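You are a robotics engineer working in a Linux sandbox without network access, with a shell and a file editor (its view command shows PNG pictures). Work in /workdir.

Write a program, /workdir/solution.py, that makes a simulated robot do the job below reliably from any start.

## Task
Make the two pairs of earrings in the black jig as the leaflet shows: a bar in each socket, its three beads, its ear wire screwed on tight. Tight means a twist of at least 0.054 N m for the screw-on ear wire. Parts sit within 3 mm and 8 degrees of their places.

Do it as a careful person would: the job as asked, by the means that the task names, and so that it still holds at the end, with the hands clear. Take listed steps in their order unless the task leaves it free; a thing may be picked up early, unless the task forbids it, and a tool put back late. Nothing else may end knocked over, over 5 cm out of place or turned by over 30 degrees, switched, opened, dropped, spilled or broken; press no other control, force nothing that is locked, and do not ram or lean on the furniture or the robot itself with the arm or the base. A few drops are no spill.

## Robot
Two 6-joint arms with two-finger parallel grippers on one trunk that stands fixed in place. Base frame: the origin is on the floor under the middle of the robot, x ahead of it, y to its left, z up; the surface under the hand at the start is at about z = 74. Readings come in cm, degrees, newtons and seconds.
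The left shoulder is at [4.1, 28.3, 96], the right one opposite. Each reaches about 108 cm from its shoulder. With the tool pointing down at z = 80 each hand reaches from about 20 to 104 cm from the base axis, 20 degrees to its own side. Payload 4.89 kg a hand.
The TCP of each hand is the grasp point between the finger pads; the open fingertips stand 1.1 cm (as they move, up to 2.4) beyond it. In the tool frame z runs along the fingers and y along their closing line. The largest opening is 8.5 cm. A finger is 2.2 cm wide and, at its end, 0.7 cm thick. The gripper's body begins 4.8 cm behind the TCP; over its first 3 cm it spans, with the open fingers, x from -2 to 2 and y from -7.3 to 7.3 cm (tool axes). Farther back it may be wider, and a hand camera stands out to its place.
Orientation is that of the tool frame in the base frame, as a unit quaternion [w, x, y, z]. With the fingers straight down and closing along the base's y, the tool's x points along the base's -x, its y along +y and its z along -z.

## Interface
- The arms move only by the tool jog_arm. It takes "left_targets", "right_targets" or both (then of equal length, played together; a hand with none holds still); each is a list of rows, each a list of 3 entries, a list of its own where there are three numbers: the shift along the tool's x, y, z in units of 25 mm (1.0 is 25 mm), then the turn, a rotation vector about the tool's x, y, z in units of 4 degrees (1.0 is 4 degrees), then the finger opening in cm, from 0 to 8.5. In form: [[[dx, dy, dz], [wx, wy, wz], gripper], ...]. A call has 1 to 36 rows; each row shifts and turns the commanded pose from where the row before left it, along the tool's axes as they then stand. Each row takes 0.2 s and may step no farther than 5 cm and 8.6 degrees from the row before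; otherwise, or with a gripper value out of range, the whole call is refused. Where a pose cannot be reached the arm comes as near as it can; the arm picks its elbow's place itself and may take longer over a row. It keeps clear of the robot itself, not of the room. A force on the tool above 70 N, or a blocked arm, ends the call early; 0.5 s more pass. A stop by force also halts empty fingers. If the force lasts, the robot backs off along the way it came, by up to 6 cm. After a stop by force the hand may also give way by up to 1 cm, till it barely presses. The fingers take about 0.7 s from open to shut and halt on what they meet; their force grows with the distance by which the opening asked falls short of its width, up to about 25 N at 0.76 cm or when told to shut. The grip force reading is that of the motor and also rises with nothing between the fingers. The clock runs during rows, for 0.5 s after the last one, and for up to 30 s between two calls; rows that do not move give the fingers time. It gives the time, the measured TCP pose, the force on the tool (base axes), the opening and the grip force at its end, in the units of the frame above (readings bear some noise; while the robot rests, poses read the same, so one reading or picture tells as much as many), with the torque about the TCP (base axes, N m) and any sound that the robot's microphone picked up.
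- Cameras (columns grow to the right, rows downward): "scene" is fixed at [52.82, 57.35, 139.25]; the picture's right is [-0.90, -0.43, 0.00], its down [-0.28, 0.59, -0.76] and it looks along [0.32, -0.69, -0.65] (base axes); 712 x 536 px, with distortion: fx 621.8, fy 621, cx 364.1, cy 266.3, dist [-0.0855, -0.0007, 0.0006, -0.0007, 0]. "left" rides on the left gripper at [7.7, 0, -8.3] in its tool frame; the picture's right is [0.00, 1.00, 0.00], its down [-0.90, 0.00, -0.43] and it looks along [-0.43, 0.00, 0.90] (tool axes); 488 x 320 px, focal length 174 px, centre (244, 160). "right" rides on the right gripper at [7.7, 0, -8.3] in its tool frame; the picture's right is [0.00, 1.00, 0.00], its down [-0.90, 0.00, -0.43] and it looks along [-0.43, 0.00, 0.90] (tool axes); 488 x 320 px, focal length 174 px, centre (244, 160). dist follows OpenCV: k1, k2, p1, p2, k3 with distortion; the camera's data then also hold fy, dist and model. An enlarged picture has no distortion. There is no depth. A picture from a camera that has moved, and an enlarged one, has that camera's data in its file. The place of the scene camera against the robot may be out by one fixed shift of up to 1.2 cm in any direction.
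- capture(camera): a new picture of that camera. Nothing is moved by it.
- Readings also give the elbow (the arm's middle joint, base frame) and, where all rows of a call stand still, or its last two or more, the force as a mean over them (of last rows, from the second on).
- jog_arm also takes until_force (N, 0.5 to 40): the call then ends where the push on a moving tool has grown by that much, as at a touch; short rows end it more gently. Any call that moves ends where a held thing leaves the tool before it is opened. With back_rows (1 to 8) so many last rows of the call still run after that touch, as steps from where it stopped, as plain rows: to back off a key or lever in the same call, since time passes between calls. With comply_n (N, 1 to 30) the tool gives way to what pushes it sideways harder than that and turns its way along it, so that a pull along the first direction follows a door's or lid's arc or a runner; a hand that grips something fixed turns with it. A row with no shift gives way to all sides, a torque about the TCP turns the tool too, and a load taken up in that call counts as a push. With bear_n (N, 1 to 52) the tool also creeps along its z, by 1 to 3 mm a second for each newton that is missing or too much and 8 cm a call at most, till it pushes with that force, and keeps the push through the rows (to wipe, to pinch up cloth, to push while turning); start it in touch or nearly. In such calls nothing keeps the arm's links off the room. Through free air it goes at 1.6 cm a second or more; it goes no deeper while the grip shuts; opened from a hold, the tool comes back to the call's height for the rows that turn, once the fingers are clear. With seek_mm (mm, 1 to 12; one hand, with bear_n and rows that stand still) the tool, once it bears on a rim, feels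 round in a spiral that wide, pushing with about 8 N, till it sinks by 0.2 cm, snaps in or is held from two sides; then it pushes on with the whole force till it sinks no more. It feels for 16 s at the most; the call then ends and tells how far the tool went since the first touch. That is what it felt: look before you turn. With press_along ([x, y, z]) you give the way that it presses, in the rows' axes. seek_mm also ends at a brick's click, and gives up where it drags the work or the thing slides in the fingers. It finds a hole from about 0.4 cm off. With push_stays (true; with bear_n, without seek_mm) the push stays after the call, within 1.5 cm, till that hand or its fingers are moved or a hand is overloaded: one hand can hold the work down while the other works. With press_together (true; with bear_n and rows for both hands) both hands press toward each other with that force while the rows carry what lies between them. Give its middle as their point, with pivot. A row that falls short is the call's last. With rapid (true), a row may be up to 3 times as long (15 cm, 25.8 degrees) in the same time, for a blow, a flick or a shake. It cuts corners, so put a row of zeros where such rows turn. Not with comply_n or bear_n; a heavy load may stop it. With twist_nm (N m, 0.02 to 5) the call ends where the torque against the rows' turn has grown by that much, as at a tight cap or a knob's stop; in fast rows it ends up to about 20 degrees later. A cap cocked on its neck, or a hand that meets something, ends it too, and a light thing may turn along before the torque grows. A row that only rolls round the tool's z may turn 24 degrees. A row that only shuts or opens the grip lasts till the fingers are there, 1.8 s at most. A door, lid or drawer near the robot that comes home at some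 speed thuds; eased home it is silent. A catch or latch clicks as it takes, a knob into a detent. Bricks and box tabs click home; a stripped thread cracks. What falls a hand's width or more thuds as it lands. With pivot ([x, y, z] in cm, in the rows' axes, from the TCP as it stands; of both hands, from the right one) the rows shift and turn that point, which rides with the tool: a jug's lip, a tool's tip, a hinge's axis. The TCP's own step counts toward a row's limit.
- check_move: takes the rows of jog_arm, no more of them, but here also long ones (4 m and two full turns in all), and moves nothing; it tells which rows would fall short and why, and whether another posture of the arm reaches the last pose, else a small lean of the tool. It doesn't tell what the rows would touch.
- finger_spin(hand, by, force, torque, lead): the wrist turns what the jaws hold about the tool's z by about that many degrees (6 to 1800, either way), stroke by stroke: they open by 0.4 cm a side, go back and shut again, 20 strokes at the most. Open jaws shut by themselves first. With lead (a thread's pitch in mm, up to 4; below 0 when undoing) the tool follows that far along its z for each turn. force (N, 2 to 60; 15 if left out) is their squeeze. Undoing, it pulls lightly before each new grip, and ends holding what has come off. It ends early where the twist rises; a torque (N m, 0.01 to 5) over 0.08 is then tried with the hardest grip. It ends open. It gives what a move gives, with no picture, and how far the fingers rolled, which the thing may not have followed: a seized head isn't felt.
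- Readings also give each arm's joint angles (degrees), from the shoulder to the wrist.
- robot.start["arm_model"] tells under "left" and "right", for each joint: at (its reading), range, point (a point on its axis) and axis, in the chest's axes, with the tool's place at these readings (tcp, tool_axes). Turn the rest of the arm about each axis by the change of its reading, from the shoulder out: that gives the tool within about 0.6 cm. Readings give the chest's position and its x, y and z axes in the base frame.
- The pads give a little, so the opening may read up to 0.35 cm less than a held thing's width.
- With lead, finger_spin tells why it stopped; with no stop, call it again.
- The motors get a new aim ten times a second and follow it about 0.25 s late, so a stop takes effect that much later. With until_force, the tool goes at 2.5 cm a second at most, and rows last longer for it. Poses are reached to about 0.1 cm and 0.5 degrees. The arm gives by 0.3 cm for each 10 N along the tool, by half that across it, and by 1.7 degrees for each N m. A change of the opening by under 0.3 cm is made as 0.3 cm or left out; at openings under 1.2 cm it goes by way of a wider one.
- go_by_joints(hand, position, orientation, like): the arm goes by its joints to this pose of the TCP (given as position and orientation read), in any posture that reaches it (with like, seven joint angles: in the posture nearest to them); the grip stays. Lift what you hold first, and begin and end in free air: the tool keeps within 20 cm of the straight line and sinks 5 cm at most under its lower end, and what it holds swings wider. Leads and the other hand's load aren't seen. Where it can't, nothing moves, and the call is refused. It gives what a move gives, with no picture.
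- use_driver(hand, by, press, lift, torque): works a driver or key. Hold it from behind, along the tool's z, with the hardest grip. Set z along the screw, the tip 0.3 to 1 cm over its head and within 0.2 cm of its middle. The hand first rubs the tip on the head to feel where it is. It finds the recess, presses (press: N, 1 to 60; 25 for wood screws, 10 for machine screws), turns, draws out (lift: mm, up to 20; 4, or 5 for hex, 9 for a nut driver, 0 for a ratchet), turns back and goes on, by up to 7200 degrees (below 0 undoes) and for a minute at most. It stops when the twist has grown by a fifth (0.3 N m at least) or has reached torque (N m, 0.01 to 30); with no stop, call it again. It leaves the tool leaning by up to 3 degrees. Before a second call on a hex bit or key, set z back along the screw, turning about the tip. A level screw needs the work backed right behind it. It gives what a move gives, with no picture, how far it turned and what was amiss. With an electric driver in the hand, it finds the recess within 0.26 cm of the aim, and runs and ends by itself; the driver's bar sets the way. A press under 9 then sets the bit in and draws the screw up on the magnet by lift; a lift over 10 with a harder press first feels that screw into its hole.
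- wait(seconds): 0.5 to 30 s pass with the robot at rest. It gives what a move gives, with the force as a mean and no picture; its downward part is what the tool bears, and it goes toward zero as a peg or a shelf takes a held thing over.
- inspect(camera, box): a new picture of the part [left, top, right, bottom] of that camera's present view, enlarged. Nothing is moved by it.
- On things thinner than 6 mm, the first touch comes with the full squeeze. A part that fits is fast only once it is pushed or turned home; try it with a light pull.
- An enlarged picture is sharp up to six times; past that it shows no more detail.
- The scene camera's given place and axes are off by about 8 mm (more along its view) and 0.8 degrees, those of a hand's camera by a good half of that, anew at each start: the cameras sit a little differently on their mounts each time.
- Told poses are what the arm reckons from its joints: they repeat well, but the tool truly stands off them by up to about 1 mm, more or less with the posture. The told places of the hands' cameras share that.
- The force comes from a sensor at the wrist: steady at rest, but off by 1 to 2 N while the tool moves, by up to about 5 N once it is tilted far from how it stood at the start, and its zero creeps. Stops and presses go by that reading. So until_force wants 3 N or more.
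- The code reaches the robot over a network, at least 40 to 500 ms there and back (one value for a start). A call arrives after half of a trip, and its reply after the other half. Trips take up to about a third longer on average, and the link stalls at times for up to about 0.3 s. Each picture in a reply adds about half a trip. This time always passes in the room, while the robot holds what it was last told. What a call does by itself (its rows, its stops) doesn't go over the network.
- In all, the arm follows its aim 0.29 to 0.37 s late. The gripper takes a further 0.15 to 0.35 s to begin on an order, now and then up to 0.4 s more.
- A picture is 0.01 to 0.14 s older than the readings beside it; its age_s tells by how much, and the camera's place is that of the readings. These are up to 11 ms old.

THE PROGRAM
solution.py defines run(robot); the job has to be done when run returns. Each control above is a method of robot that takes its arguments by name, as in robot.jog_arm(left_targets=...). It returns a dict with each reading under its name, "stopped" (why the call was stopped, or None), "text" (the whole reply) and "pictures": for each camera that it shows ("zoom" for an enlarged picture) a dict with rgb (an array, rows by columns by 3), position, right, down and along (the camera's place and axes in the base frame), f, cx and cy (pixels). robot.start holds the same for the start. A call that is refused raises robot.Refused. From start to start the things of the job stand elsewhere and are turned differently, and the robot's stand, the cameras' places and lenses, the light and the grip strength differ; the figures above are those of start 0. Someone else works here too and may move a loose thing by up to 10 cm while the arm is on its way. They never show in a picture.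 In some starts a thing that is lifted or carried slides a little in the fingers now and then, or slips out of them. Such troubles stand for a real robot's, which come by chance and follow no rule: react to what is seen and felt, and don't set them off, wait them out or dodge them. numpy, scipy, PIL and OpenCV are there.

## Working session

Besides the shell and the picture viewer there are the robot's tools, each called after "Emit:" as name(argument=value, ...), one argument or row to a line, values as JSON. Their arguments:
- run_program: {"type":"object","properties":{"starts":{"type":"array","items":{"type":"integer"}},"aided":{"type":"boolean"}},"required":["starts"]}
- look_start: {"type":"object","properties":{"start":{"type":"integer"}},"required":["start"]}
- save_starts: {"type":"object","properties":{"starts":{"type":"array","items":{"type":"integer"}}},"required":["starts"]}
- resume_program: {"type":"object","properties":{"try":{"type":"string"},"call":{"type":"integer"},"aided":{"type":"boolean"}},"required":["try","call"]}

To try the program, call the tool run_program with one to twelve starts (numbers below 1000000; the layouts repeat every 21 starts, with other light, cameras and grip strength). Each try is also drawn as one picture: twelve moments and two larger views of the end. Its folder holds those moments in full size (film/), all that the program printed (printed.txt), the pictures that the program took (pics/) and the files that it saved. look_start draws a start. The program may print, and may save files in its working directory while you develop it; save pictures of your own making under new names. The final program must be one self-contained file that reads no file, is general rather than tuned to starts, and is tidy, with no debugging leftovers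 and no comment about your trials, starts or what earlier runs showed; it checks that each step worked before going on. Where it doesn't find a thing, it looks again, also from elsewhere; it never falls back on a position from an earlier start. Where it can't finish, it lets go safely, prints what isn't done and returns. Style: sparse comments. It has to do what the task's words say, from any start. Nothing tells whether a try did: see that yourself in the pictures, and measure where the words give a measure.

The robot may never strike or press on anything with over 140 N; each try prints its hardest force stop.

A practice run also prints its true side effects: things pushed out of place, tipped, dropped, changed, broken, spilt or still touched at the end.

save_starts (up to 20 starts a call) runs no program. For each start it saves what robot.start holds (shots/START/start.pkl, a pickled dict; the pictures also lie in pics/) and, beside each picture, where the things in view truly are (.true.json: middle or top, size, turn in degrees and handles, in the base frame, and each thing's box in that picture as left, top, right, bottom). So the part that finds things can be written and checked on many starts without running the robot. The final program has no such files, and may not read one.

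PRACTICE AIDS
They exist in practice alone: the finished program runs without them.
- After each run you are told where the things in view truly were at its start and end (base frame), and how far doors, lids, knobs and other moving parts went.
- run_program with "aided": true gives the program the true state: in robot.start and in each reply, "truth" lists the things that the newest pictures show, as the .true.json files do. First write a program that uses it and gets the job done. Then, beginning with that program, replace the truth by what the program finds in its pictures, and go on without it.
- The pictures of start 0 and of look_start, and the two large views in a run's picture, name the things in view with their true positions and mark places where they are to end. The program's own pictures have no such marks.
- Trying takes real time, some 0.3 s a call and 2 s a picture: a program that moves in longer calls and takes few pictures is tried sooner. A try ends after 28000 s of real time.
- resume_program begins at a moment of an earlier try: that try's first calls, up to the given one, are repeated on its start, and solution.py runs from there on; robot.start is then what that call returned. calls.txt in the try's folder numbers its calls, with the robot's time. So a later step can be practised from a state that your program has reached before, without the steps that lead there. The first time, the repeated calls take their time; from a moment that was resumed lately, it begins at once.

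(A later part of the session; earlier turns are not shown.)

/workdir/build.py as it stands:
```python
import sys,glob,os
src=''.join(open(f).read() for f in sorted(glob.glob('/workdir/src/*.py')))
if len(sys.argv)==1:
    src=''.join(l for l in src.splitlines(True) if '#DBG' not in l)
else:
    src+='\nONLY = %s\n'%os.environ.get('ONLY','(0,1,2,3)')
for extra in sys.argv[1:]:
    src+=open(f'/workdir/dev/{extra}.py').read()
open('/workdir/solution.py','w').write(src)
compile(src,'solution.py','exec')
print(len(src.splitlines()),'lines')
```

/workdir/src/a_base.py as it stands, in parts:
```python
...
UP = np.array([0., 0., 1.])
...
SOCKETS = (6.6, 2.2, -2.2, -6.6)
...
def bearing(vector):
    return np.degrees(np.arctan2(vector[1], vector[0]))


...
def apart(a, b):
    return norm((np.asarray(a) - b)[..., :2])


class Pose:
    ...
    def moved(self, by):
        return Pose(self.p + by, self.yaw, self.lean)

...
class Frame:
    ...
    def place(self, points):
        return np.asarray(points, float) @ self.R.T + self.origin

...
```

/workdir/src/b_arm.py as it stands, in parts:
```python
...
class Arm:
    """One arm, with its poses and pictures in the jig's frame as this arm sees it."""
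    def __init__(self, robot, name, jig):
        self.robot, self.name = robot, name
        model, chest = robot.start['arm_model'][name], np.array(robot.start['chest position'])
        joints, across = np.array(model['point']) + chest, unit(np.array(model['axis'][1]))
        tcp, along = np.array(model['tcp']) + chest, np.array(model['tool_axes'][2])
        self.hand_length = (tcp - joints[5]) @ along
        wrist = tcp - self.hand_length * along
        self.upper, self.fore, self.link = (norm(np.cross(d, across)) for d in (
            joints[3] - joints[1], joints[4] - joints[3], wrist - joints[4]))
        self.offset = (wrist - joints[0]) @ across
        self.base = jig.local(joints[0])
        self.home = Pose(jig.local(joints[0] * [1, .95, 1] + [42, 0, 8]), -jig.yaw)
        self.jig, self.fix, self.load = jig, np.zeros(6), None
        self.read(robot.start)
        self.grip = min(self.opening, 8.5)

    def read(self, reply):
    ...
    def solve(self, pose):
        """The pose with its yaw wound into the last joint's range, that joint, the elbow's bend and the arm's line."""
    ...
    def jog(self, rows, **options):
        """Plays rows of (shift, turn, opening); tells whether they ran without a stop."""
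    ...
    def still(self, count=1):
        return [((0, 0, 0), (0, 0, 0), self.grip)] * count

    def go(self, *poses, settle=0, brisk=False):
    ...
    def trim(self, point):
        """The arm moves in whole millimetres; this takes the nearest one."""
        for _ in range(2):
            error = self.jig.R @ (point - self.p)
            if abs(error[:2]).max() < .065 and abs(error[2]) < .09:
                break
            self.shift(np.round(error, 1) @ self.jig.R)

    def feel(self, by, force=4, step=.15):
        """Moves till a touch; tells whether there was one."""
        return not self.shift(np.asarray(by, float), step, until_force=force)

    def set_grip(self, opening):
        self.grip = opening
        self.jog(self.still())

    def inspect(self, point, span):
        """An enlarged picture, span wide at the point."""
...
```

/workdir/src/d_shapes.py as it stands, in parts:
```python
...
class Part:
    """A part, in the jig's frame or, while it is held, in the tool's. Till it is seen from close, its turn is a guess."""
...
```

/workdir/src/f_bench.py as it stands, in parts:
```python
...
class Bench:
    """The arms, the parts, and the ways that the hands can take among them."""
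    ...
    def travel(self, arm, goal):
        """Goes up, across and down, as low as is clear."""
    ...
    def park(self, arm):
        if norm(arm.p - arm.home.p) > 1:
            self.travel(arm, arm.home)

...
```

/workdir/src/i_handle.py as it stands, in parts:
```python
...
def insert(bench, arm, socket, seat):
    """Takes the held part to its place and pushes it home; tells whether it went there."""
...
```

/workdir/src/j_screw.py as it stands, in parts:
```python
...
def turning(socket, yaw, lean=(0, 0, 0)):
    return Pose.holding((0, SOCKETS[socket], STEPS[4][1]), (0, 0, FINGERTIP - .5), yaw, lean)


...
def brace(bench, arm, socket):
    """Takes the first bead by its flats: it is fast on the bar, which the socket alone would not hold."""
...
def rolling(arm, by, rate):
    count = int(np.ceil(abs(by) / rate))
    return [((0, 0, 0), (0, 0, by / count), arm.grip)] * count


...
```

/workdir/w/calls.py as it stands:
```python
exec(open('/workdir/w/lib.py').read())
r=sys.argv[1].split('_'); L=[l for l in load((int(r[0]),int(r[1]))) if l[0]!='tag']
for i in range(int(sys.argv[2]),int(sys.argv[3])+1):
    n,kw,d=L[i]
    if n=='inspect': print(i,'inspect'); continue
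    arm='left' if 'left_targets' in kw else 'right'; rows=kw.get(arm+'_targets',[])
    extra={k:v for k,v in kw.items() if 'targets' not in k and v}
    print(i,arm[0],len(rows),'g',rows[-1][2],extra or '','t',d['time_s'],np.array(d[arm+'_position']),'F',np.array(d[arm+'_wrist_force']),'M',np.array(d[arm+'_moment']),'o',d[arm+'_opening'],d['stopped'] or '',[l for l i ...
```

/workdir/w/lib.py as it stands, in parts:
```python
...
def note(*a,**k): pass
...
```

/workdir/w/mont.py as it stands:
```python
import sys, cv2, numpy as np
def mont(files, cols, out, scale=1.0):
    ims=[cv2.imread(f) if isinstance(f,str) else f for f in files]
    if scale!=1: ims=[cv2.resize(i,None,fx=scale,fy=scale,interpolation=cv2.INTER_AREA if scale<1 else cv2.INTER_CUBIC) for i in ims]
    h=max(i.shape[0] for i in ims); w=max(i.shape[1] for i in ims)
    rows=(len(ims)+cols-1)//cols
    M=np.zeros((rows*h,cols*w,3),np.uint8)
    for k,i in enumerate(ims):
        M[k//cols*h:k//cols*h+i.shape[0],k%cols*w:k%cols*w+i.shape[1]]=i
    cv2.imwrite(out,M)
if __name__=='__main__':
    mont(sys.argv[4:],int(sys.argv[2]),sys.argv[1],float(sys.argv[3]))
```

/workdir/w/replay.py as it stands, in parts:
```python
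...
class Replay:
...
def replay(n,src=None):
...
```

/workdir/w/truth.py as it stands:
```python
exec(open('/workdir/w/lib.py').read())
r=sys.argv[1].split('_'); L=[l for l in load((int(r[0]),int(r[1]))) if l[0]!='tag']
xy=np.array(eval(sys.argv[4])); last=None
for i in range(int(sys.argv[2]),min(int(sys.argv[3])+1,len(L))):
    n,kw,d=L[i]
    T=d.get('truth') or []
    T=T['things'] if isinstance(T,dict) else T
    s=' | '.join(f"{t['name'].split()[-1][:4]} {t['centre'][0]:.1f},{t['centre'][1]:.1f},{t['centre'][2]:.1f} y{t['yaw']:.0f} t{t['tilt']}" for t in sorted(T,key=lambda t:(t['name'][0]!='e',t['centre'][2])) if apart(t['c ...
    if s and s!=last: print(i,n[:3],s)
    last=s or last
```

```bash
cd /workdir; cat > w/mkres.py <<'E'
# mkres.py 28_0 N : writes dev/state.py with the program's state after call N
import sys,pickle,base64,zlib; sys.path.insert(0,'/workdir/w')
import replay as rp, numpy as np
r=tuple(map(int,sys.argv[1].split('_'))); N=int(sys.argv[2])
init=rp.Replay.__init__
def cut(s,n): init(s,n); s.log=s.log[:N+1]
rp.Replay.__init__=cut
import io,contextlib
with contextlib.redirect_stdout(io.StringIO()) as o: g,fr=rp.replay(r)
print(o.getvalue()[-300:]); print(list(fr))
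b=fr['run']['bench']; P=lambda p:p and (p.name,p.centre.tolist(),p.R.tolist(),p.seen)
st=g['REC'].start
S=dict(start={k:st[k] for k in ('arm_model','chest position')},arms=[(a.jig.origin.tolist(),float(a.jig.yaw),a.fix.tolist(),float(a.grip),P(a.load)) for a in b.arms],loose=[P(p) for p in b.loose],stacks=[[P(p) for p in s] for s in b.stacks])
open('/workdir/dev/state.py','w').write('\nSTATE = '+repr(S)+'''
def restore(robot):
    robot.start = dict(robot.wait(seconds=.5), **STATE['start'])
    P = lambda p: p and Part(p[0], np.array(p[1]), np.array(p[2]), p[3])
    arms = []
    for name, (o, yaw, fix, grip, load) in zip(('left', 'right'), STATE['arms']):
        a = Arm(robot, name, Frame(o, yaw)); a.fix, a.grip, a.load = np.array(fix), grip, P(load); arms.append(a)
    b = Bench(arms); b.loose = [P(p) for p in STATE['loose']]; b.stacks = [[P(p) for p in s] for s in STATE['stacks']]
    return b
def stack_truth(robot, arm, socket):
    T = robot.capture(camera=arm.name).get('truth') or []
    T = T['things'] if isinstance(T, dict) else T
    xy = arm.jig.place([0, SOCKETS[socket], 0])
    return ' | '.join(f"{t['name'].split()[-1][:4]} {t['centre'][0]:.1f},{t['centre'][1]:.1f},{t['centre'][2]:.1f} y{t['yaw']:.0f} t{t['tilt']}" for t in sorted(T, key=lambda t: (t['name'][0] != 'e', t['centre'][2])) if apart(t['centre'], xy) < 2.2)
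''')
E
python3 w/calls.py 28_0 224 237 | cut -c1-200; time python3 w/mkres.py 28_0 228; python3 w/truth.py 28_0 220 240 "(84.2,2.0)"
```

```text
224 r 2 g 0.0  t 323.0 [82.13  1.56 82.98] F [-0.4  1.7  0.4] M [-0.26  0.05 -0.21] o 1.16  
225 r 14 g 0.0 {'until_force': 4} t 326.2 [82.18  1.49 82.46] F [0.1 1.3 1.9] M [-0.26  0.02 -0.18] o 1.16 stopped in row 12 (right hand): the force on the tool changed by as much as was asked; the co
226 r 1 g 2.8  t 327.8 [82.18  1.49 82.46] F [-0.5  1.4  0.3] M [-0.23  0.03 -0.15] o 2.76  
227 r 5 g 2.8  t 329.6 [81.05  1.25 87.33] F [-0.7  1.8  0. ] M [-0.26 -0.03 -0.23] o 2.76  
228 inspect
229 r 5 g 3.0 {'rapid': True} t 331.8 [79.35  1.99 79.96] F [-1.2  1.6  0.8] M [-0.24  0.05 -0.19] o 3.08  
230 inspect
231 r 4 g 3.0  t 333.7 [82.78  2.04 79.01] F [-1.9  2.1  0.2] M [-0.29 -0.09 -0.24] o 3.08  
232 r 1 g 0.0  t 335.1 [82.79  2.03 79.01] F [-1.4  1.8  0.3] M [-0.28 -0.1  -0.24] o 1.52  
233 l 13 g 2.7 {'rapid': True} t 338.5 [84.06  1.91 88.55] F [0.8 0.1 1.2] M [-0.01  0.09  0.  ] o 2.79  
234 inspect
235 l 4 g 2.7  t 340.4 [83.85  2.2  84.83] F [ 0.  -0.2  1.6] M [ 0.03 -0.02 -0.01] o 2.79  
236 l 5 g 2.7 {'until_force': 4} t 342.2 [83.88  2.16 83.68] F [1.6 0.  2. ] M [-0.02  0.19  0.01] o 2.79  
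237 l 12 g 0.0  t 346.7 [83.94  2.18 83.61] F [ 0.7 -0.7  0.6] M [ 0.03 -0.04  0.  ] o 1.2  
 -0.09] [ 0.8 -0.9  4.4]
228 TROUBLE pink 1 Trouble: the pink did not stay in its place None 2.79
228 push pink False -0.1 [ 0.11 -0.07] [0.7 0.6 6.5]
228 plan wire 1 left [-0.34 23.34 -1.05] lies 94 tilt 0 [-0.5  -0.    1.93] 2.5 1.5 None t 272.3
228 LAY DOWN wire 1
END End('call 229 jog_arm') 229

['replay', 'run', 'add_wire', 'tighten', 'brace', 'travel', 'go', 'jog', 'call']
220 jog bar 84.2,2.0,78.8 y-91 t0 | bico 84.2,2.0,77.9 y-25 t0 | rond 84.3,2.0,79.1 y113 t0 | bico 84.3,2.1,80.3 y46 t0
225 jog bar 84.1,2.0,78.8 y-90 t1 | bico 84.1,2.0,77.9 y-24 t0 | rond 84.2,2.0,79.1 y113 t0 | bico 84.1,2.0,80.3 y46 t0
226 jog bar 84.2,2.0,78.8 y-90 t0 | bico 84.1,2.0,77.9 y-24 t0 | rond 84.2,2.0,79.1 y113 t0 | bico 84.2,2.0,80.3 y46 t0
232 jog bar 84.1,2.0,78.8 y-90 t2 | bico 84.0,2.0,77.9 y-18 t1 | rond 84.1,2.1,79.1 y113 t1 | bico 84.0,2.0,80.3 y46 t1
233 jog bar 84.1,2.1,78.8 y-90 t2 | bico 84.1,2.1,77.9 y-18 t1 | rond 84.1,2.1,79.1 y113 t1 | bico 84.1,2.1,80.3 y46 t1
235 jog bar 84.1,2.0,78.8 y-90 t0 | bico 84.1,2.0,77.9 y-18 t1 | rond 84.1,2.1,79.1 y113 t1 | bico 84.1,2.0,80.3 y46 t1
236 jog bar 84.1,2.0,78.8 y-90 t1 | bico 84.1,2.0,77.9 y-18 t1 | rond 84.1,2.1,79.1 y113 t1 | bico 84.0,2.0,80.3 y46 t1
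237 jog bar 84.0,2.2,78.8 y-95 t6 | bico 84.1,2.1,78.0 y-18 t1 | rond 84.0,2.1,79.2 y113 t5 | bico 83.9,2.3,80.4 y46 t5
238 jog bar 84.1,2.0,78.8 y-90 t2 | bico 84.0,2.0,77.9 y-18 t1 | rond 84.0,2.0,79.1 y113 t1 | bico 84.0,2.0,80.3 y45 t1
239 jog bar 84.0,2.2,78.8 y-95 t6 | bico 84.1,2.1,77.9 y-19 t1 | rond 84.0,2.1,79.2 y113 t5 | bico 83.9,2.2,80.4 y46 t5
240 jog bar 84.1,2.0,78.8 y-91 t1 | bico 84.1,2.0,77.9 y-19 t1 | rond 84.0,2.1,79.1 y113 t1 | bico 84.0,2.1,80.3 y46 t1
real	0m34.488s
user	0m37.254s
sys	0m1.914s
```

```bash
cd /workdir; cat > dev/exp.py <<'E'

def run(robot):
    bench = restore(robot); L, R = bench.arms; s = 1
    bench.park(R)
    arm = L; arm.grip = 2.7; wire = bench.stacks[s][-1]
    poses = [arm.solve(turning(s, bearing(wire.R[:, 0]) + half)) for half in (0, 180)]
    pose = max(poses, key=lambda f: f[1] - 360 * (f[1] > 178))[0]
    bench.travel(arm, pose.moved(4 * UP)); arm.go(pose.moved(1.2 * UP), settle=1); arm.trim(pose.p + 1.2 * UP)
    arm.feel(-1.2 * UP, step=.3)
    print(arm.reply['left_position'], stack_truth(robot, arm, s))
    for k in range(15):
        if k < 10:
            arm.grip = 0; arm.jog(arm.still() + rolling(arm, 180, 20) + arm.still(2))
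            print(k, arm.twist, arm.force, arm.opening, round(arm.p[2], 2))
        else:
            arm.set_grip(0); z = arm.p[2]
            for j in range(4):
                arm.jog(arm.still(3) + rolling(arm, 45, 9) + arm.still(3), bear_n=15, push_stays=True)
                print(k, j, arm.twist, arm.force, arm.opening, round(arm.p[2], 2), arm.reply['stopped'], stack_truth(robot, arm, s))
            arm.set_grip(2.7); arm.jog(arm.still(4)); print('   open', arm.twist, arm.force, round(arm.p[2], 2))
            arm.trim(pose.p)
        arm.grip = 2.7; arm.jog(arm.still() + rolling(arm, -180, 23) + arm.still())
    print(stack_truth(robot, arm, s))
E
python3 build.py state exp wrap
```

```text
1400 lines
```

Emit:
resume_program(
  try="runs/028_start0",
  call=228,
  aided=true,
)

```text
start 0: the program ran to its end; ended at 519 s after 95 calls; force stops 0; side effects: none; picture: runs/029_start0/film.png
truly, at the start (base frame, cm): earring bar middle [89.7, 13.3, 77.6], turned -90.0 degrees; chunky pink bicone middle [71.5, -14.4, 75.6], turned -132.0 degrees; silver rondelle middle [68.8, 4.6, 75.2], turned 131.0 degrees; chunky pink bicone middle [67.9, 8.2, 75.6], turned -91.0 degrees; earring bar middle [89.7, 17.9, 77.6], turned -90.0 degrees; chunky pink bicone middle [71.1, 22.3, 75.6], turned -90.0 degrees; silver rondelle middle [71.1, -9.6, 75.2], turned -53.0 degrees; chunky pink bicone middle [77.5, 25.6, 75.6], turned 67.0 degrees; earring bar middle [89.7, -13.7, 77.6], turned -90.0 degrees; chunky purple bicone middle [76.1, -18.1, 75.6], turned -170.0 degrees; silver rondelle middle [68.5, -3.5, 75.2], turned -107.0 degrees; chunky teal bicone middle [78.8, -18.6, 75.6], turned -8.0 degrees; earring bar middle [89.7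, -18.3, 77.6], turned -90.0 degrees; chunky purple bicone middle [74.8, -24.0, 75.6], turned 104.0 degrees; silver rondelle middle [77.0, -11.0, 75.2], turned 98.0 degrees; chunky teal bicone middle [78.5, -25.9, 75.6], turned 82.0 degrees
truly, at the end (base frame, cm): earring bar middle [84.2, 2.0, 78.8], turned 35.0 degrees; chunky pink bicone middle [71.5, -14.4, 75.6], turned -132.0 degrees; silver rondelle middle [84.2, 1.9, 79.1], turned 145.0 degrees; chunky pink bicone middle [84.2, 2.0, 77.9], turned 63.0 degrees; earring bar middle [89.7, 17.9, 77.6], turned -90.0 degrees; chunky pink bicone middle [71.1, 22.3, 75.6], turned -90.0 degrees; silver rondelle middle [71.1, -9.6, 75.2], turned -53.0 degrees; chunky pink bicone middle [84.2, 2.0, 80.3], turned -18.0 degrees; chunky purple bicone middle [76.1, -18.1, 75.6], turned -170.0 degrees; silver rondelle middle [68.5, -3.5, 75.2], turned -107.0 degrees; silver rondelle middle [77.0, -11.0, 75.2], turned 98.0 degrees; screw-on ear wire middle [72.9, -18.8, 75.3], turned 133.0 degrees; screw-on ear wire middle [83.9, 2.2, 82.6], turned -36.0 degrees; screw-on ear wire middle [70.2, -6.5, 75.3], turned -180.0 degrees; earring jig middle [84.2, -0.2, 75.6], turned -90.0 degrees; earring project board middle [81.2, -0.2, 74.7], turned -90.0 degrees
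1,2.0,77.8 y-56 t0 | rond 84.2,2.0,79.0 y33 t0 | bico 84.2,2.0,80.2 y-71 t0
11 2 0.0 [ 0.3 -0.2 15.2] 1.16 6.48 None bar 84.2,2.0,78.7 y-98 t1 | bico 84.1,2.0,77.8 y-57 t0 | rond 84.2,2.0,79.0 y32 t1 | bico 84.2,2.0,80.2 y-78 t1
11 3 0.0 [ 0.9  0.3 13.9] 1.16 6.47 None bar 84.2,2.0,78.7 y-97 t1 | bico 84.1,2.1,77.8 y-64 t0 | rond 84.2,2.0,79.0 y24 t1 | bico 84.2,2.0,80.2 y-109 t1
   open 0.0 [ 0.6 -0.2  0.8] 5.61
12 0 0.01 [-0.6 -0.2 13.8] 1.16 6.56 None bar 84.2,1.9,78.7 y-98 t1 | bico 84.2,2.0,77.8 y-66 t1 | rond 84.2,2.0,79.0 y22 t1 | bico 84.2,1.9,80.2 y-113 t1
12 1 0.0 [ 1.2  0.4 16. ] 1.16 6.51 None bar 84.2,2.0,78.7 y-100 t1 | bico 84.2,2.0,77.8 y-70 t1 | rond 84.1,2.0,79.0 y16 t0 | bico 84.2,2.0,80.2 y-121 t0
12 2 0.0 [ 0.9  0.7 13.5] 1.16 6.46 None bar 84.2,2.0,78.7 y-102 t1 | bico 84.1,2.0,77.8 y-73 t2 | rond 84.1,2.0,79.0 y13 t1 | bico 84.1,2.0,80.2 y-130 t1
12 3 0.0 [ 0.1  0.7 14.8] 1.16 6.45 None bar 84.2,2.0,78.7 y-101 t1 | bico 84.2,2.0,77.8 y-73 t0 | rond 84.1,2.1,79.0 y10 t2 | bico 84.1,2.1,80.2 y-149 t2
   open 0.0 [1.2 0.2 0.7] 5.64
13 0 0.04 [ 0.5  0.7 14.2] 1.2 7.08 None bar 84.2,2.0,78.8 y-113 t0 | bico 84.2,2.0,77.9 y-85 t0 | rond 84.2,2.0,79.1 y-2 t0 | bico 84.1,2.0,80.3 y-161 t0
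13 1 0.03 [ 0.9  0.2 13.6] 1.2 7.03 None bar 84.2,2.0,78.8 y-143 t1 | bico 84.2,2.0,77.9 y-115 t1 | rond 84.2,2.0,79.1 y-32 t1 | bico 84.1,2.0,80.3 y169 t1
13 2 0.03 [ 1.5 -0.  15.3] 1.2 6.91 None bar 84.2,2.0,78.8 y-176 t0 | bico 84.2,2.0,77.9 y-148 t0 | rond 84.2,2.0,79.1 y-65 t0 | bico 84.2,2.0,80.3 y136 t0
13 3 0.02 [ 1.5 -0.3 15. ] 1.16 6.82 None bar 84.2,2.0,78.8 y144 t0 | bico 84.2,2.0,77.9 y172 t0 | rond 84.3,2.0,79.1 y-105 t0 | bico 84.2,2.0,80.3 y96 t0
   open 0.0 [ 0.8 -0.5  0.5] 5.98
14 0 0.02 [ 0.2 -0.1 16. ] 1.2 7.06 None bar 84.2,1.9,78.8 y115 t1 | bico 84.2,1.9,77.9 y143 t1 | rond 84.3,1.9,79.1 y-134 t1 | bico 84.3,1.9,80.3 y67 t1
14 1 0.03 [ 1.4 -0.1 12.8] 1.16 6.72 None bar 84.1,2.0,78.8 y70 t1 | bico 84.2,1.9,77.9 y97 t1 | rond 84.2,1.9,79.1 y-180 t1 | bico 84.2,1.9,80.3 y21 t1
14 2 0.0 [ 1.6  0.3 15.6] 1.16 6.48 None bar 84.1,2.0,78.7 y61 t1 | bico 84.1,1.9,77.8 y89 t2 | rond 84.1,1.9,79.0 y172 t1 | bico 84.1,2.0,80.2 y12 t1
14 3 -0.01 [ 1.  -1.3 12.9] 1.16 6.47 None bar 84.2,2.0,78.7 y56 t0 | bico 84.1,1.9,77.8 y83 t2 | rond 84.2,1.9,79.0 y166 t2 | bico 84.1,2.0,80.2 y3 t2
   open 0.0 [1.2 0.7 0.9] 5.55
bar 84.2,2.0,78.8 y35 t0 | bico 84.2,2.0,77.9 y63 t1 | rond 84.2,1.9,79.1 y145 t1 | bico 84.2,2.0,80.3 y-18 t1
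calls 96 real 456 cpu 1
```

```bash
cd /workdir; cut -c1-190 runs/029_start0/printed.txt | head -24
```

```text
[84.13, 2.04, 83.65] bar 84.2,2.0,78.8 y-90 t0 | bico 84.1,2.0,77.9 y-24 t0 | rond 84.2,2.0,79.1 y113 t0 | bico 84.2,2.0,80.3 y46 t0
0 0.01 [1.  0.4 0.2] 1.2 7.15
1 -0.01 [1.4 0.2 0.2] 1.2 7.11
2 0.01 [ 0.4 -0.6  1. ] 1.2 7.16
3 -0.01 [1.2 0.5 0.7] 1.16 7.15
4 0.0 [1.1 0.4 0.3] 1.16 7.16
5 0.0 [1.2 0.7 1.1] 1.16 7.13
6 -0.01 [1.2 0.3 1. ] 1.16 7.19
7 0.0 [ 0.9 -0.2  0.2] 1.2 7.18
8 0.01 [0.9 1.  0.3] 1.2 7.18
9 0.02 [0.6 0.5 0.1] 1.2 7.17
10 0 0.01 [-0.1  0.5 15.6] 1.16 6.57 None bar 84.2,1.9,78.7 y-97 t1 | bico 84.1,2.0,77.8 y-41 t1 | rond 84.2,2.0,79.0 y96 t1 | bico 84.2,2.0,80.2 y31 t1
10 1 0.01 [ 0.5  0.6 15.7] 1.16 6.52 None bar 84.1,2.0,78.7 y-99 t1 | bico 84.1,2.0,77.8 y-43 t1 | rond 84.2,2.0,79.0 y91 t1 | bico 84.2,2.0,80.2 y15 t1
10 2 0.0 [ 0.4  0.5 13.8] 1.16 6.52 None bar 84.1,2.0,78.7 y-100 t1 | bico 84.1,2.0,77.8 y-48 t1 | rond 84.2,2.0,79.0 y81 t1 | bico 84.2,2.0,80.2 y-2 t1
10 3 0.01 [ 0.6 -0.1 15.2] 1.16 6.5 None bar 84.2,2.0,78.7 y-99 t1 | bico 84.1,2.0,77.8 y-50 t0 | rond 84.2,2.0,79.0 y56 t1 | bico 84.2,2.0,80.2 y-31 t1
   open -0.01 [0.4 0.6 0.4] 5.61
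11 0 0.01 [ 1.   0.1 14.2] 1.16 6.51 None bar 84.2,2.0,78.7 y-97 t0 | bico 84.1,2.0,77.8 y-49 t0 | rond 84.2,2.0,79.0 y57 t0 | bico 84.2,2.0,80.2 y-34 t0
11 1 0.01 [-0.8  0.1 15.7] 1.16 6.49 None bar 84.2,2.0,78.7 y-100 t0 | bico 84.1,2.0,77.8 y-56 t0 | rond 84.2,2.0,79.0 y33 t0 | bico 84.2,2.0,80.2 y-71 t0
11 2 0.0 [ 0.3 -0.2 15.2] 1.16 6.48 None bar 84.2,2.0,78.7 y-98 t1 | bico 84.1,2.0,77.8 y-57 t0 | rond 84.2,2.0,79.0 y32 t1 | bico 84.2,2.0,80.2 y-78 t1
11 3 0.0 [ 0.9  0.3 13.9] 1.16 6.47 None bar 84.2,2.0,78.7 y-97 t1 | bico 84.1,2.1,77.8 y-64 t0 | rond 84.2,2.0,79.0 y24 t1 | bico 84.2,2.0,80.2 y-109 t1
   open 0.0 [ 0.6 -0.2  0.8] 5.61
12 0 0.01 [-0.6 -0.2 13.8] 1.16 6.56 None bar 84.2,1.9,78.7 y-98 t1 | bico 84.2,2.0,77.8 y-66 t1 | rond 84.2,2.0,79.0 y22 t1 | bico 84.2,1.9,80.2 y-113 t1
12 1 0.0 [ 1.2  0.4 16. ] 1.16 6.51 None bar 84.2,2.0,78.7 y-100 t1 | bico 84.2,2.0,77.8 y-70 t1 | rond 84.1,2.0,79.0 y16 t0 | bico 84.2,2.0,80.2 y-121 t0
12 2 0.0 [ 0.9  0.7 13.5] 1.16 6.46 None bar 84.2,2.0,78.7 y-102 t1 | bico 84.1,2.0,77.8 y-73 t2 | rond 84.1,2.0,79.0 y13 t1 | bico 84.1,2.0,80.2 y-130 t1
```

```bash
cd /workdir; python3 - <<'E'
s=open('w/mkres.py').read()
s=s.replace("T = robot.capture(camera=arm.name).get('truth') or []","arm.inspect(np.array([0, SOCKETS[socket], 3.5]), 11); T = robot.last.get('truth') or []")
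s=s.replace("""{t['centre'][0]:.1f},{t['centre'][1]:.1f},{t['centre'][2]:.1f} y{t['yaw']:.0f} t{t['tilt']}""","""{t['centre'][2]:.1f} y{t['yaw']:.0f} t{t['tilt']}""")
open('w/mkres.py','w').write(s)
s=open('dev/state.py').read()
s=s.replace("T = robot.capture(camera=arm.name).get('truth') or []","arm.inspect(np.array([0, SOCKETS[socket], 3.5]), 11); T = robot.last.get('truth') or []")
s=s.replace("""{t['centre'][0]:.1f},{t['centre'][1]:.1f},{t['centre'][2]:.1f} y{t['yaw']:.0f} t{t['tilt']}""","""{t['centre'][2]:.1f} y{t['yaw']:.0f} t{t['tilt']}""")
open('dev/state.py','w').write(s)
E
cat > dev/exp.py <<'E'

def run(robot):
    bench = restore(robot); L, R = bench.arms; s = 1
    brace(bench, R, s)
    arm = L; arm.grip = 2.7; wire = bench.stacks[s][-1]
    poses = [arm.solve(turning(s, bearing(wire.R[:, 0]) + half)) for half in (0, 180)]
    pose = max(poses, key=lambda f: f[1] - 360 * (f[1] > 178))[0]
    bench.travel(arm, pose.moved(4 * UP)); arm.go(pose.moved(1.2 * UP), settle=1); arm.trim(pose.p + 1.2 * UP)
    arm.feel(-1.2 * UP, step=.3)
    print(arm.reply['left_position'], stack_truth(robot, R, s))
    for k in range(16):
        if k < 12:
            arm.grip = 0; arm.jog(arm.still() + rolling(arm, 180, 20) + arm.still(2))
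            note(k, arm.twist, arm.force, arm.opening, round(arm.p[2], 2), stack_truth(robot, R, s) if k > 9 else '', quiet=True)
        else:
            arm.set_grip(0)
            for j in range(6):
                arm.jog(rolling(arm, 30, 6) + arm.still(3)); r = arm.reply
                note(k, j, arm.twist, r['right_moment'][2], arm.opening, r['right_opening'], r['stopped'] or '', stack_truth(robot, R, s), quiet=True)
            arm.set_grip(2.7); arm.jog(arm.still(4)); note('   open', arm.twist, arm.reply['right_moment'][2], quiet=True)
        arm.grip = 2.7; arm.jog(arm.still() + rolling(arm, -180, 23) + arm.still())
    print(stack_truth(robot, R, s))
E
python3 build.py state exp wrap; python3 - <<'E'
exec(open('/workdir/w/lib.py').read())
for n in [(24,7),(25,11),(25,12),(25,13),(27,0),(27,4)]:
    L=[l for l in load(n) if l[0]=='jog_arm']
    print(n,max(l[2]['left_grip_force'] for l in L),max(l[2]['right_grip_force'] for l in L))
E
```

```text
1399 lines
(24, 7) 0.1 0.1
(25, 11) 0.2 0.2
(25, 12) 0.2 0.2
(25, 13) 0.2 0.2
(27, 0) 19.0 0.2
(27, 4) 36.0 0.2
```

Emit:
resume_program(
  try="runs/028_start0",
  call=228,
  aided=true,
)

```text
start 0: the program ran to its end; ended at 519 s after 100 calls; force stops 0; side effects: ew pin1 is still touched; ew pink2 is still touched; picture: runs/030_start0/film.png
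truly, at the start (base frame, cm): earring bar middle [89.7, 13.3, 77.6], turned -90.0 degrees; chunky pink bicone middle [71.5, -14.4, 75.6], turned -132.0 degrees; silver rondelle middle [68.8, 4.6, 75.2], turned 131.0 degrees; chunky pink bicone middle [67.9, 8.2, 75.6], turned -91.0 degrees; earring bar middle [89.7, 17.9, 77.6], turned -90.0 degrees; chunky pink bicone middle [71.1, 22.3, 75.6], turned -90.0 degrees; silver rondelle middle [71.1, -9.6, 75.2], turned -53.0 degrees; chunky pink bicone middle [77.5, 25.6, 75.6], turned 67.0 degrees; earring bar middle [89.7, -13.7, 77.6], turned -90.0 degrees; chunky purple bicone middle [76.1, -18.1, 75.6], turned -170.0 degrees; silver rondelle middle [68.5, -3.5, 75.2], turned -107.0 degrees; chunky teal bicone middle [78.8, -18.6, 75.6], turned -8.0 degrees; earring bar middle [89.7, -18.3, 77.6], turned -90.0 degrees; chunky purple bicone middle [74.8, -24.0, 75.6], turned 104.0 degrees; silver rondelle middle [77.0, -11.0, 75.2], turned 98.0 degrees; chunky teal bicone middle [78.5, -25.9, 75.6], turned 82.0 degrees
truly, at the end (base frame, cm): earring bar middle [84.0, 2.1, 78.8], turned -96.0 degrees; chunky pink bicone middle [71.5, -14.4, 75.6], turned -132.0 degrees; silver rondelle middle [84.0, 2.1, 79.1], turned 115.0 degrees; chunky pink bicone middle [84.1, 2.1, 77.9], turned -21.0 degrees; earring bar middle [89.7, 17.9, 77.6], turned -90.0 degrees; chunky pink bicone middle [71.1, 22.3, 75.6], turned -90.0 degrees; chunky pink bicone middle [83.9, 2.2, 80.3], turned 48.0 degrees; earring bar middle [89.7, -13.7, 77.6], turned -90.0 degrees; chunky purple bicone middle [76.1, -18.1, 75.6], turned -170.0 degrees; silver rondelle middle [68.5, -3.5, 75.2], turned -107.0 degrees; earring bar middle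 [89.7, -18.3, 77.6], turned -90.0 degrees; chunky purple bicone middle [74.8, -24.0, 75.6], turned 104.0 degrees; chunky teal bicone middle [78.5, -25.9, 75.6], turned 82.0 degrees; screw-on ear wire middle [72.9, -18.8, 75.3], turned 133.0 degrees; screw-on ear wire middle [84.1, 2.0, 82.7], turned 143.0 degrees; screw-on ear wire middle [70.2, -6.6, 75.3], turned -180.0 degrees
[84.11, 2.0, 83.63] bar 78.8 y-90 t0 | bico 77.9 y-24 t0 | rond 79.1 y113 t0 | bico 80.3 y46 t0
bar 78.8 y-96 t4 | bico 77.9 y-21 t4 | rond 79.1 y115 t4 | bico 80.3 y48 t4
calls 101 real 741 cpu 2
```

```bash
cd /workdir; cut -c1-190 runs/030_start0/notes.txt
```

```text
3   re pink 0.67 [-0.    0.04 -0.01] 0
5 brace right 1.48 [-1.7  1.3  0.3]
10 0 0.0 [0.6 0.4 0.3] 1.2 7.11 
12 1 -0.01 [0.4 1.6 0.4] 1.2 7.12 
14 2 0.01 [1.6 0.6 0.8] 1.2 7.1 
16 3 0.01 [1.  1.2 0.7] 1.2 7.09 
18 4 0.01 [ 1.5 -0.3  0.8] 1.16 7.09 
20 5 0.0 [0.7 0.2 0.5] 1.16 7.09 
22 6 -0.01 [1.6 1.  0. ] 1.16 7.11 
24 7 -0.02 [0.7 0.1 0.6] 1.16 7.09 
26 8 0.0 [-0.  -0.1  0.8] 1.2 7.14 
28 9 0.0 [0.9 0.2 0.3] 1.2 7.11 
31 10 0.0 [ 0.5 -0.   0.2] 1.2 7.11 bar 78.8 y-98 t0 | bico 77.9 y-24 t0 | rond 79.1 y113 t0 | bico 80.3 y46 t0
34 11 0.0 [ 1.4 -0.6  1.3] 1.2 7.14 bar 78.8 y-98 t1 | bico 77.9 y-24 t0 | rond 79.1 y113 t0 | bico 80.3 y46 t0
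38 12 0 0.01 -0.2 1.2 1.48  bar 78.8 y-98 t0 | bico 77.9 y-24 t0 | rond 79.1 y113 t0 | bico 80.3 y46 t0
40 12 1 0.0 -0.22 1.2 1.48  bar 78.8 y-98 t0 | bico 77.9 y-24 t0 | rond 79.1 y113 t0 | bico 80.3 y46 t0
42 12 2 0.01 -0.23 1.2 1.48  bar 78.8 y-98 t0 | bico 77.9 y-24 t0 | rond 79.1 y113 t0 | bico 80.3 y46 t0
44 12 3 0.02 -0.21 1.2 1.48  bar 78.8 y-98 t0 | bico 77.9 y-24 t0 | rond 79.1 y113 t0 | bico 80.3 y46 t0
46 12 4 0.02 -0.23 1.2 1.48  bar 78.8 y-98 t0 | bico 77.9 y-24 t0 | rond 79.1 y113 t0 | bico 80.3 y46 t0
48 12 5 0.03 -0.22 1.2 1.48  bar 78.8 y-98 t0 | bico 77.9 y-24 t0 | rond 79.1 y113 t0 | bico 80.3 y46 t0
50    open 0.0 -0.18
54 13 0 0.03 -0.19 1.2 1.48  bar 78.8 y-98 t0 | bico 77.9 y-24 t0 | rond 79.1 y113 t0 | bico 80.3 y46 t0
56 13 1 0.02 -0.19 1.2 1.48  bar 78.8 y-98 t0 | bico 77.9 y-24 t0 | rond 79.1 y113 t0 | bico 80.3 y46 t0
58 13 2 0.03 -0.2 1.2 1.48  bar 78.8 y-98 t0 | bico 77.9 y-24 t0 | rond 79.1 y113 t0 | bico 80.3 y46 t0
60 13 3 0.04 -0.24 1.2 1.48  bar 78.8 y-98 t0 | bico 77.9 y-24 t0 | rond 79.1 y113 t0 | bico 80.3 y46 t0
62 13 4 0.04 -0.2 1.2 1.48  bar 78.8 y-98 t0 | bico 77.9 y-24 t0 | rond 79.1 y113 t0 | bico 80.3 y46 t0
64 13 5 0.04 -0.2 1.2 1.48  bar 78.8 y-98 t0 | bico 77.9 y-24 t0 | rond 79.1 y113 t0 | bico 80.3 y46 t0
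66    open 0.0 -0.17
70 14 0 0.2 -0.37 1.23 1.56  bar 78.8 y-106 t1 | bico 77.9 y-32 t1 | rond 79.1 y105 t1 | bico 80.3 y38 t1
72 14 1 0.26 -0.21 1.52 1.6  bar 78.8 y-116 t3 | bico 77.9 y-42 t3 | rond 79.1 y95 t3 | bico 80.3 y28 t3
74 14 2 0.16 -0.16 1.76 1.6  bar 78.8 y-116 t4 | bico 77.9 y-42 t4 | rond 79.1 y95 t4 | bico 80.3 y28 t4
76 14 3 -0.06 -0.1 1.6 1.56  bar 78.9 y-106 t3 | bico 78.0 y-32 t3 | rond 79.2 y105 t3 | bico 80.3 y38 t3
78 14 4 0.03 -0.17 1.16 1.48  bar 78.9 y-96 t2 | bico 77.9 y-22 t2 | rond 79.1 y115 t2 | bico 80.3 y48 t2
80 14 5 0.01 -0.14 1.16 1.48  bar 78.9 y-96 t2 | bico 77.9 y-22 t2 | rond 79.1 y115 t2 | bico 80.3 y48 t2
82    open -0.01 -0.13
86 15 0 0.25 -0.33 1.36 1.48  bar 78.8 y-99 t2 | bico 77.9 y-24 t2 | rond 79.1 y112 t2 | bico 80.3 y45 t2
88 15 1 0.18 -0.24 1.68 1.48  bar 78.8 y-99 t4 | bico 77.9 y-25 t4 | rond 79.1 y112 t4 | bico 80.3 y45 t4
90 15 2 0.02 -0.11 1.72 1.48  bar 78.8 y-98 t5 | bico 77.9 y-23 t5 | rond 79.1 y114 t5 | bico 80.3 y47 t5
92 15 3 -0.11 -0.04 1.4 1.48  bar 78.8 y-96 t6 | bico 77.9 y-21 t6 | rond 79.1 y116 t6 | bico 80.3 y49 t6
94 15 4 0.05 -0.17 1.16 1.48  bar 78.8 y-96 t5 | bico 77.9 y-21 t5 | rond 79.1 y115 t5 | bico 80.3 y49 t5
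96 15 5 0.02 -0.19 1.16 1.48  bar 78.8 y-96 t4 | bico 77.9 y-21 t4 | rond 79.1 y115 t4 | bico 80.3 y48 t4
98    open -0.01 -0.16
```

```bash
cd /workdir; for d in runs/02[4-9]* runs/030*; do echo $d $(tail -1 $d/printed.txt) $(tail -1 $d/calls.txt); done; python3 - <<'E'
exec(open('/workdir/w/lib.py').read())
import re,collections
c=collections.Counter(); keys=set()
for n in [(28,0),(28,4),(30,0)]:
    for l in load(n):
        if l[0]=='tag': continue
        keys|=set(l[2])
        for t in l[2].get('text','').splitlines():
            if not t.startswith(('left','right','chest','time')): c[re.sub(r'[-\d.]+','#',t)[:130]]+=1
print(keys)
for k,v in c.most_common(30): print(v,k)
E
nproc; ps aux --sort=-%cpu | head -5 | cut -c1-150
```

```text
runs/024_start7 calls 86 real 124 cpu 7 85 121.3 s inspect
runs/025_start11 calls 156 real 242 cpu 9 155 231.3 s inspect
runs/025_start12 calls 142 real 282 cpu 9 141 291.7 s inspect
runs/025_start13 calls 150 real 211 cpu 9 149 195.2 s inspect
runs/026_start4 _pickle.PicklingError: Can't pickle <class '<run_path>.Part'>: import of module '<run_path>' failed 518 717.1 s jog_arm
runs/027_start0 calls 105 real 149 cpu 25 104 130.9 s inspect
runs/027_start4 calls 116 real 161 cpu 29 115 139.6 s inspect
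runs/028_start0 calls 352 real 1294 cpu 40 351 668.6 s jog_arm
runs/028_start4 calls 496 real 2048 cpu 51 495 981.6 s jog_arm
runs/029_start0 calls 96 real 456 cpu 1 323 518.6 s capture
runs/030_start0 calls 101 real 741 cpu 2 328 519.3 s inspect
{'5.71 times; it has an f, cx and cy of its own', 'right_joint angles', '4.03 times; it has an f, cx and cy of its own', '5.81 times; it has an f, cx and cy of its own', '2.99 times; it has an f, cx and cy of its own', '2.60 times; it has an f, cx and cy of its own', '5.48 times; it has an f, cx and cy of its own', 'stopped in row 14 (left hand)', '5.61 times; it has an f, cx and cy of its own', 'left_position', 'right_moment', '2.12 times; it has an f, cx and cy of its own', 'right_position', 'left_moment', 'left_elbow', 'pictures', '3.11 times; it has an f, cx and cy of its own', '5.88 times; it has an f, cx and cy of its own', '2.46 times; it has an f, cx and cy of its own', '2.16 times; it has an f, cx and cy of its own', 'left_mean force', '5.42 times; it has an f, cx and cy of its own', '4.48 times; it has an f, cx and cy of its own', '4.36 times; it has an f, cx and cy of its own', 'left_orientation', '4.51 times; it has an f, cx and cy of its own', '4.13 times; it has an f, cx and cy of its own', 'stopped in row 11 (right hand)', '3.13 times; it has an f, cx and cy of its own', '4.85 times; it has an f, cx and cy of its own', '4.78 times; it has an f, cx and cy of its own', 'left_grip_force', '4.32 times; it has an f, cx and cy of its own', '2.10 times; it has an f, cx and cy of its own', '2.09 times; it has an f, cx and cy of its own', '3.95 times; it has an f, cx and cy of its own', 'stopped in row 10 (left hand)', 'right_opening', '5.30 times; it has an f, cx and cy of its own', 'left_wrist_force', 'left_opening', 'stopped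 in row 12 (right hand)', '4.83 times; it has an f, cx and cy of its own', 'stopped in row 12 (left hand)', '5.33 times; it has an f, cx and cy of its own', '2.96 times; it has an f, cx and cy of its own', 'truth', '5.67 times; it has an f, cx and cy of its own', 'chest axes', 'right_wrist_force', '2.21 times; it has an f, cx and cy of its own', 'left_joint angles', '5.24 times; it has an f, cx and cy of its own', 'stopped in row 13 (left hand)', '2.19 times; it has an f, cx and cy of its own', 'time_s', '5.92 times; it has an f, cx and cy of its own', '4.10 times; it has an f, cx and cy of its own', 'stopped', 'text', 'right_orientation', '3.07 times; it has an f, cx and cy of its own', "left joints allow a turn about the tool's z of", "right joints allow a turn about the tool's z of", '2.11 times; it has an f, cx and cy of its own', 'right_elbow', 'chest position', 'right_mean force', 'stopped in row 11 (left hand)', 'arm_model', 'right_grip_force', '4.00 times; it has an f, cx and cy of its own', '2.18 times; it has an f, cx and cy of its own'}
257 # times; it has an f, cx and cy of its own
10 stopped in row # (left hand): the force on the tool changed by as much as was asked; the commanded pose now lies on the row's line
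2 stopped in row # (right hand): the force on the tool changed by as much as was asked; the commanded pose now lies on the row's lin
2
USER       PID %CPU %MEM    VSZ   RSS TTY      STAT START   TIME COMMAND
root         1  0.2  0.3  65356 13228 ?        S<Ll 12:27   0:41 /process_api --firecracker-init --addr 0.0.0.0:2024 --max-ws-buffer-size 32768 --bloc
root      4549  0.1  0.0      0     0 ?        I    17:16   0:00 [kdamond.0]
root      2914  0.0  0.0      0     0 ?        I    15:05   0:00 [kworker/1:2-events]
```

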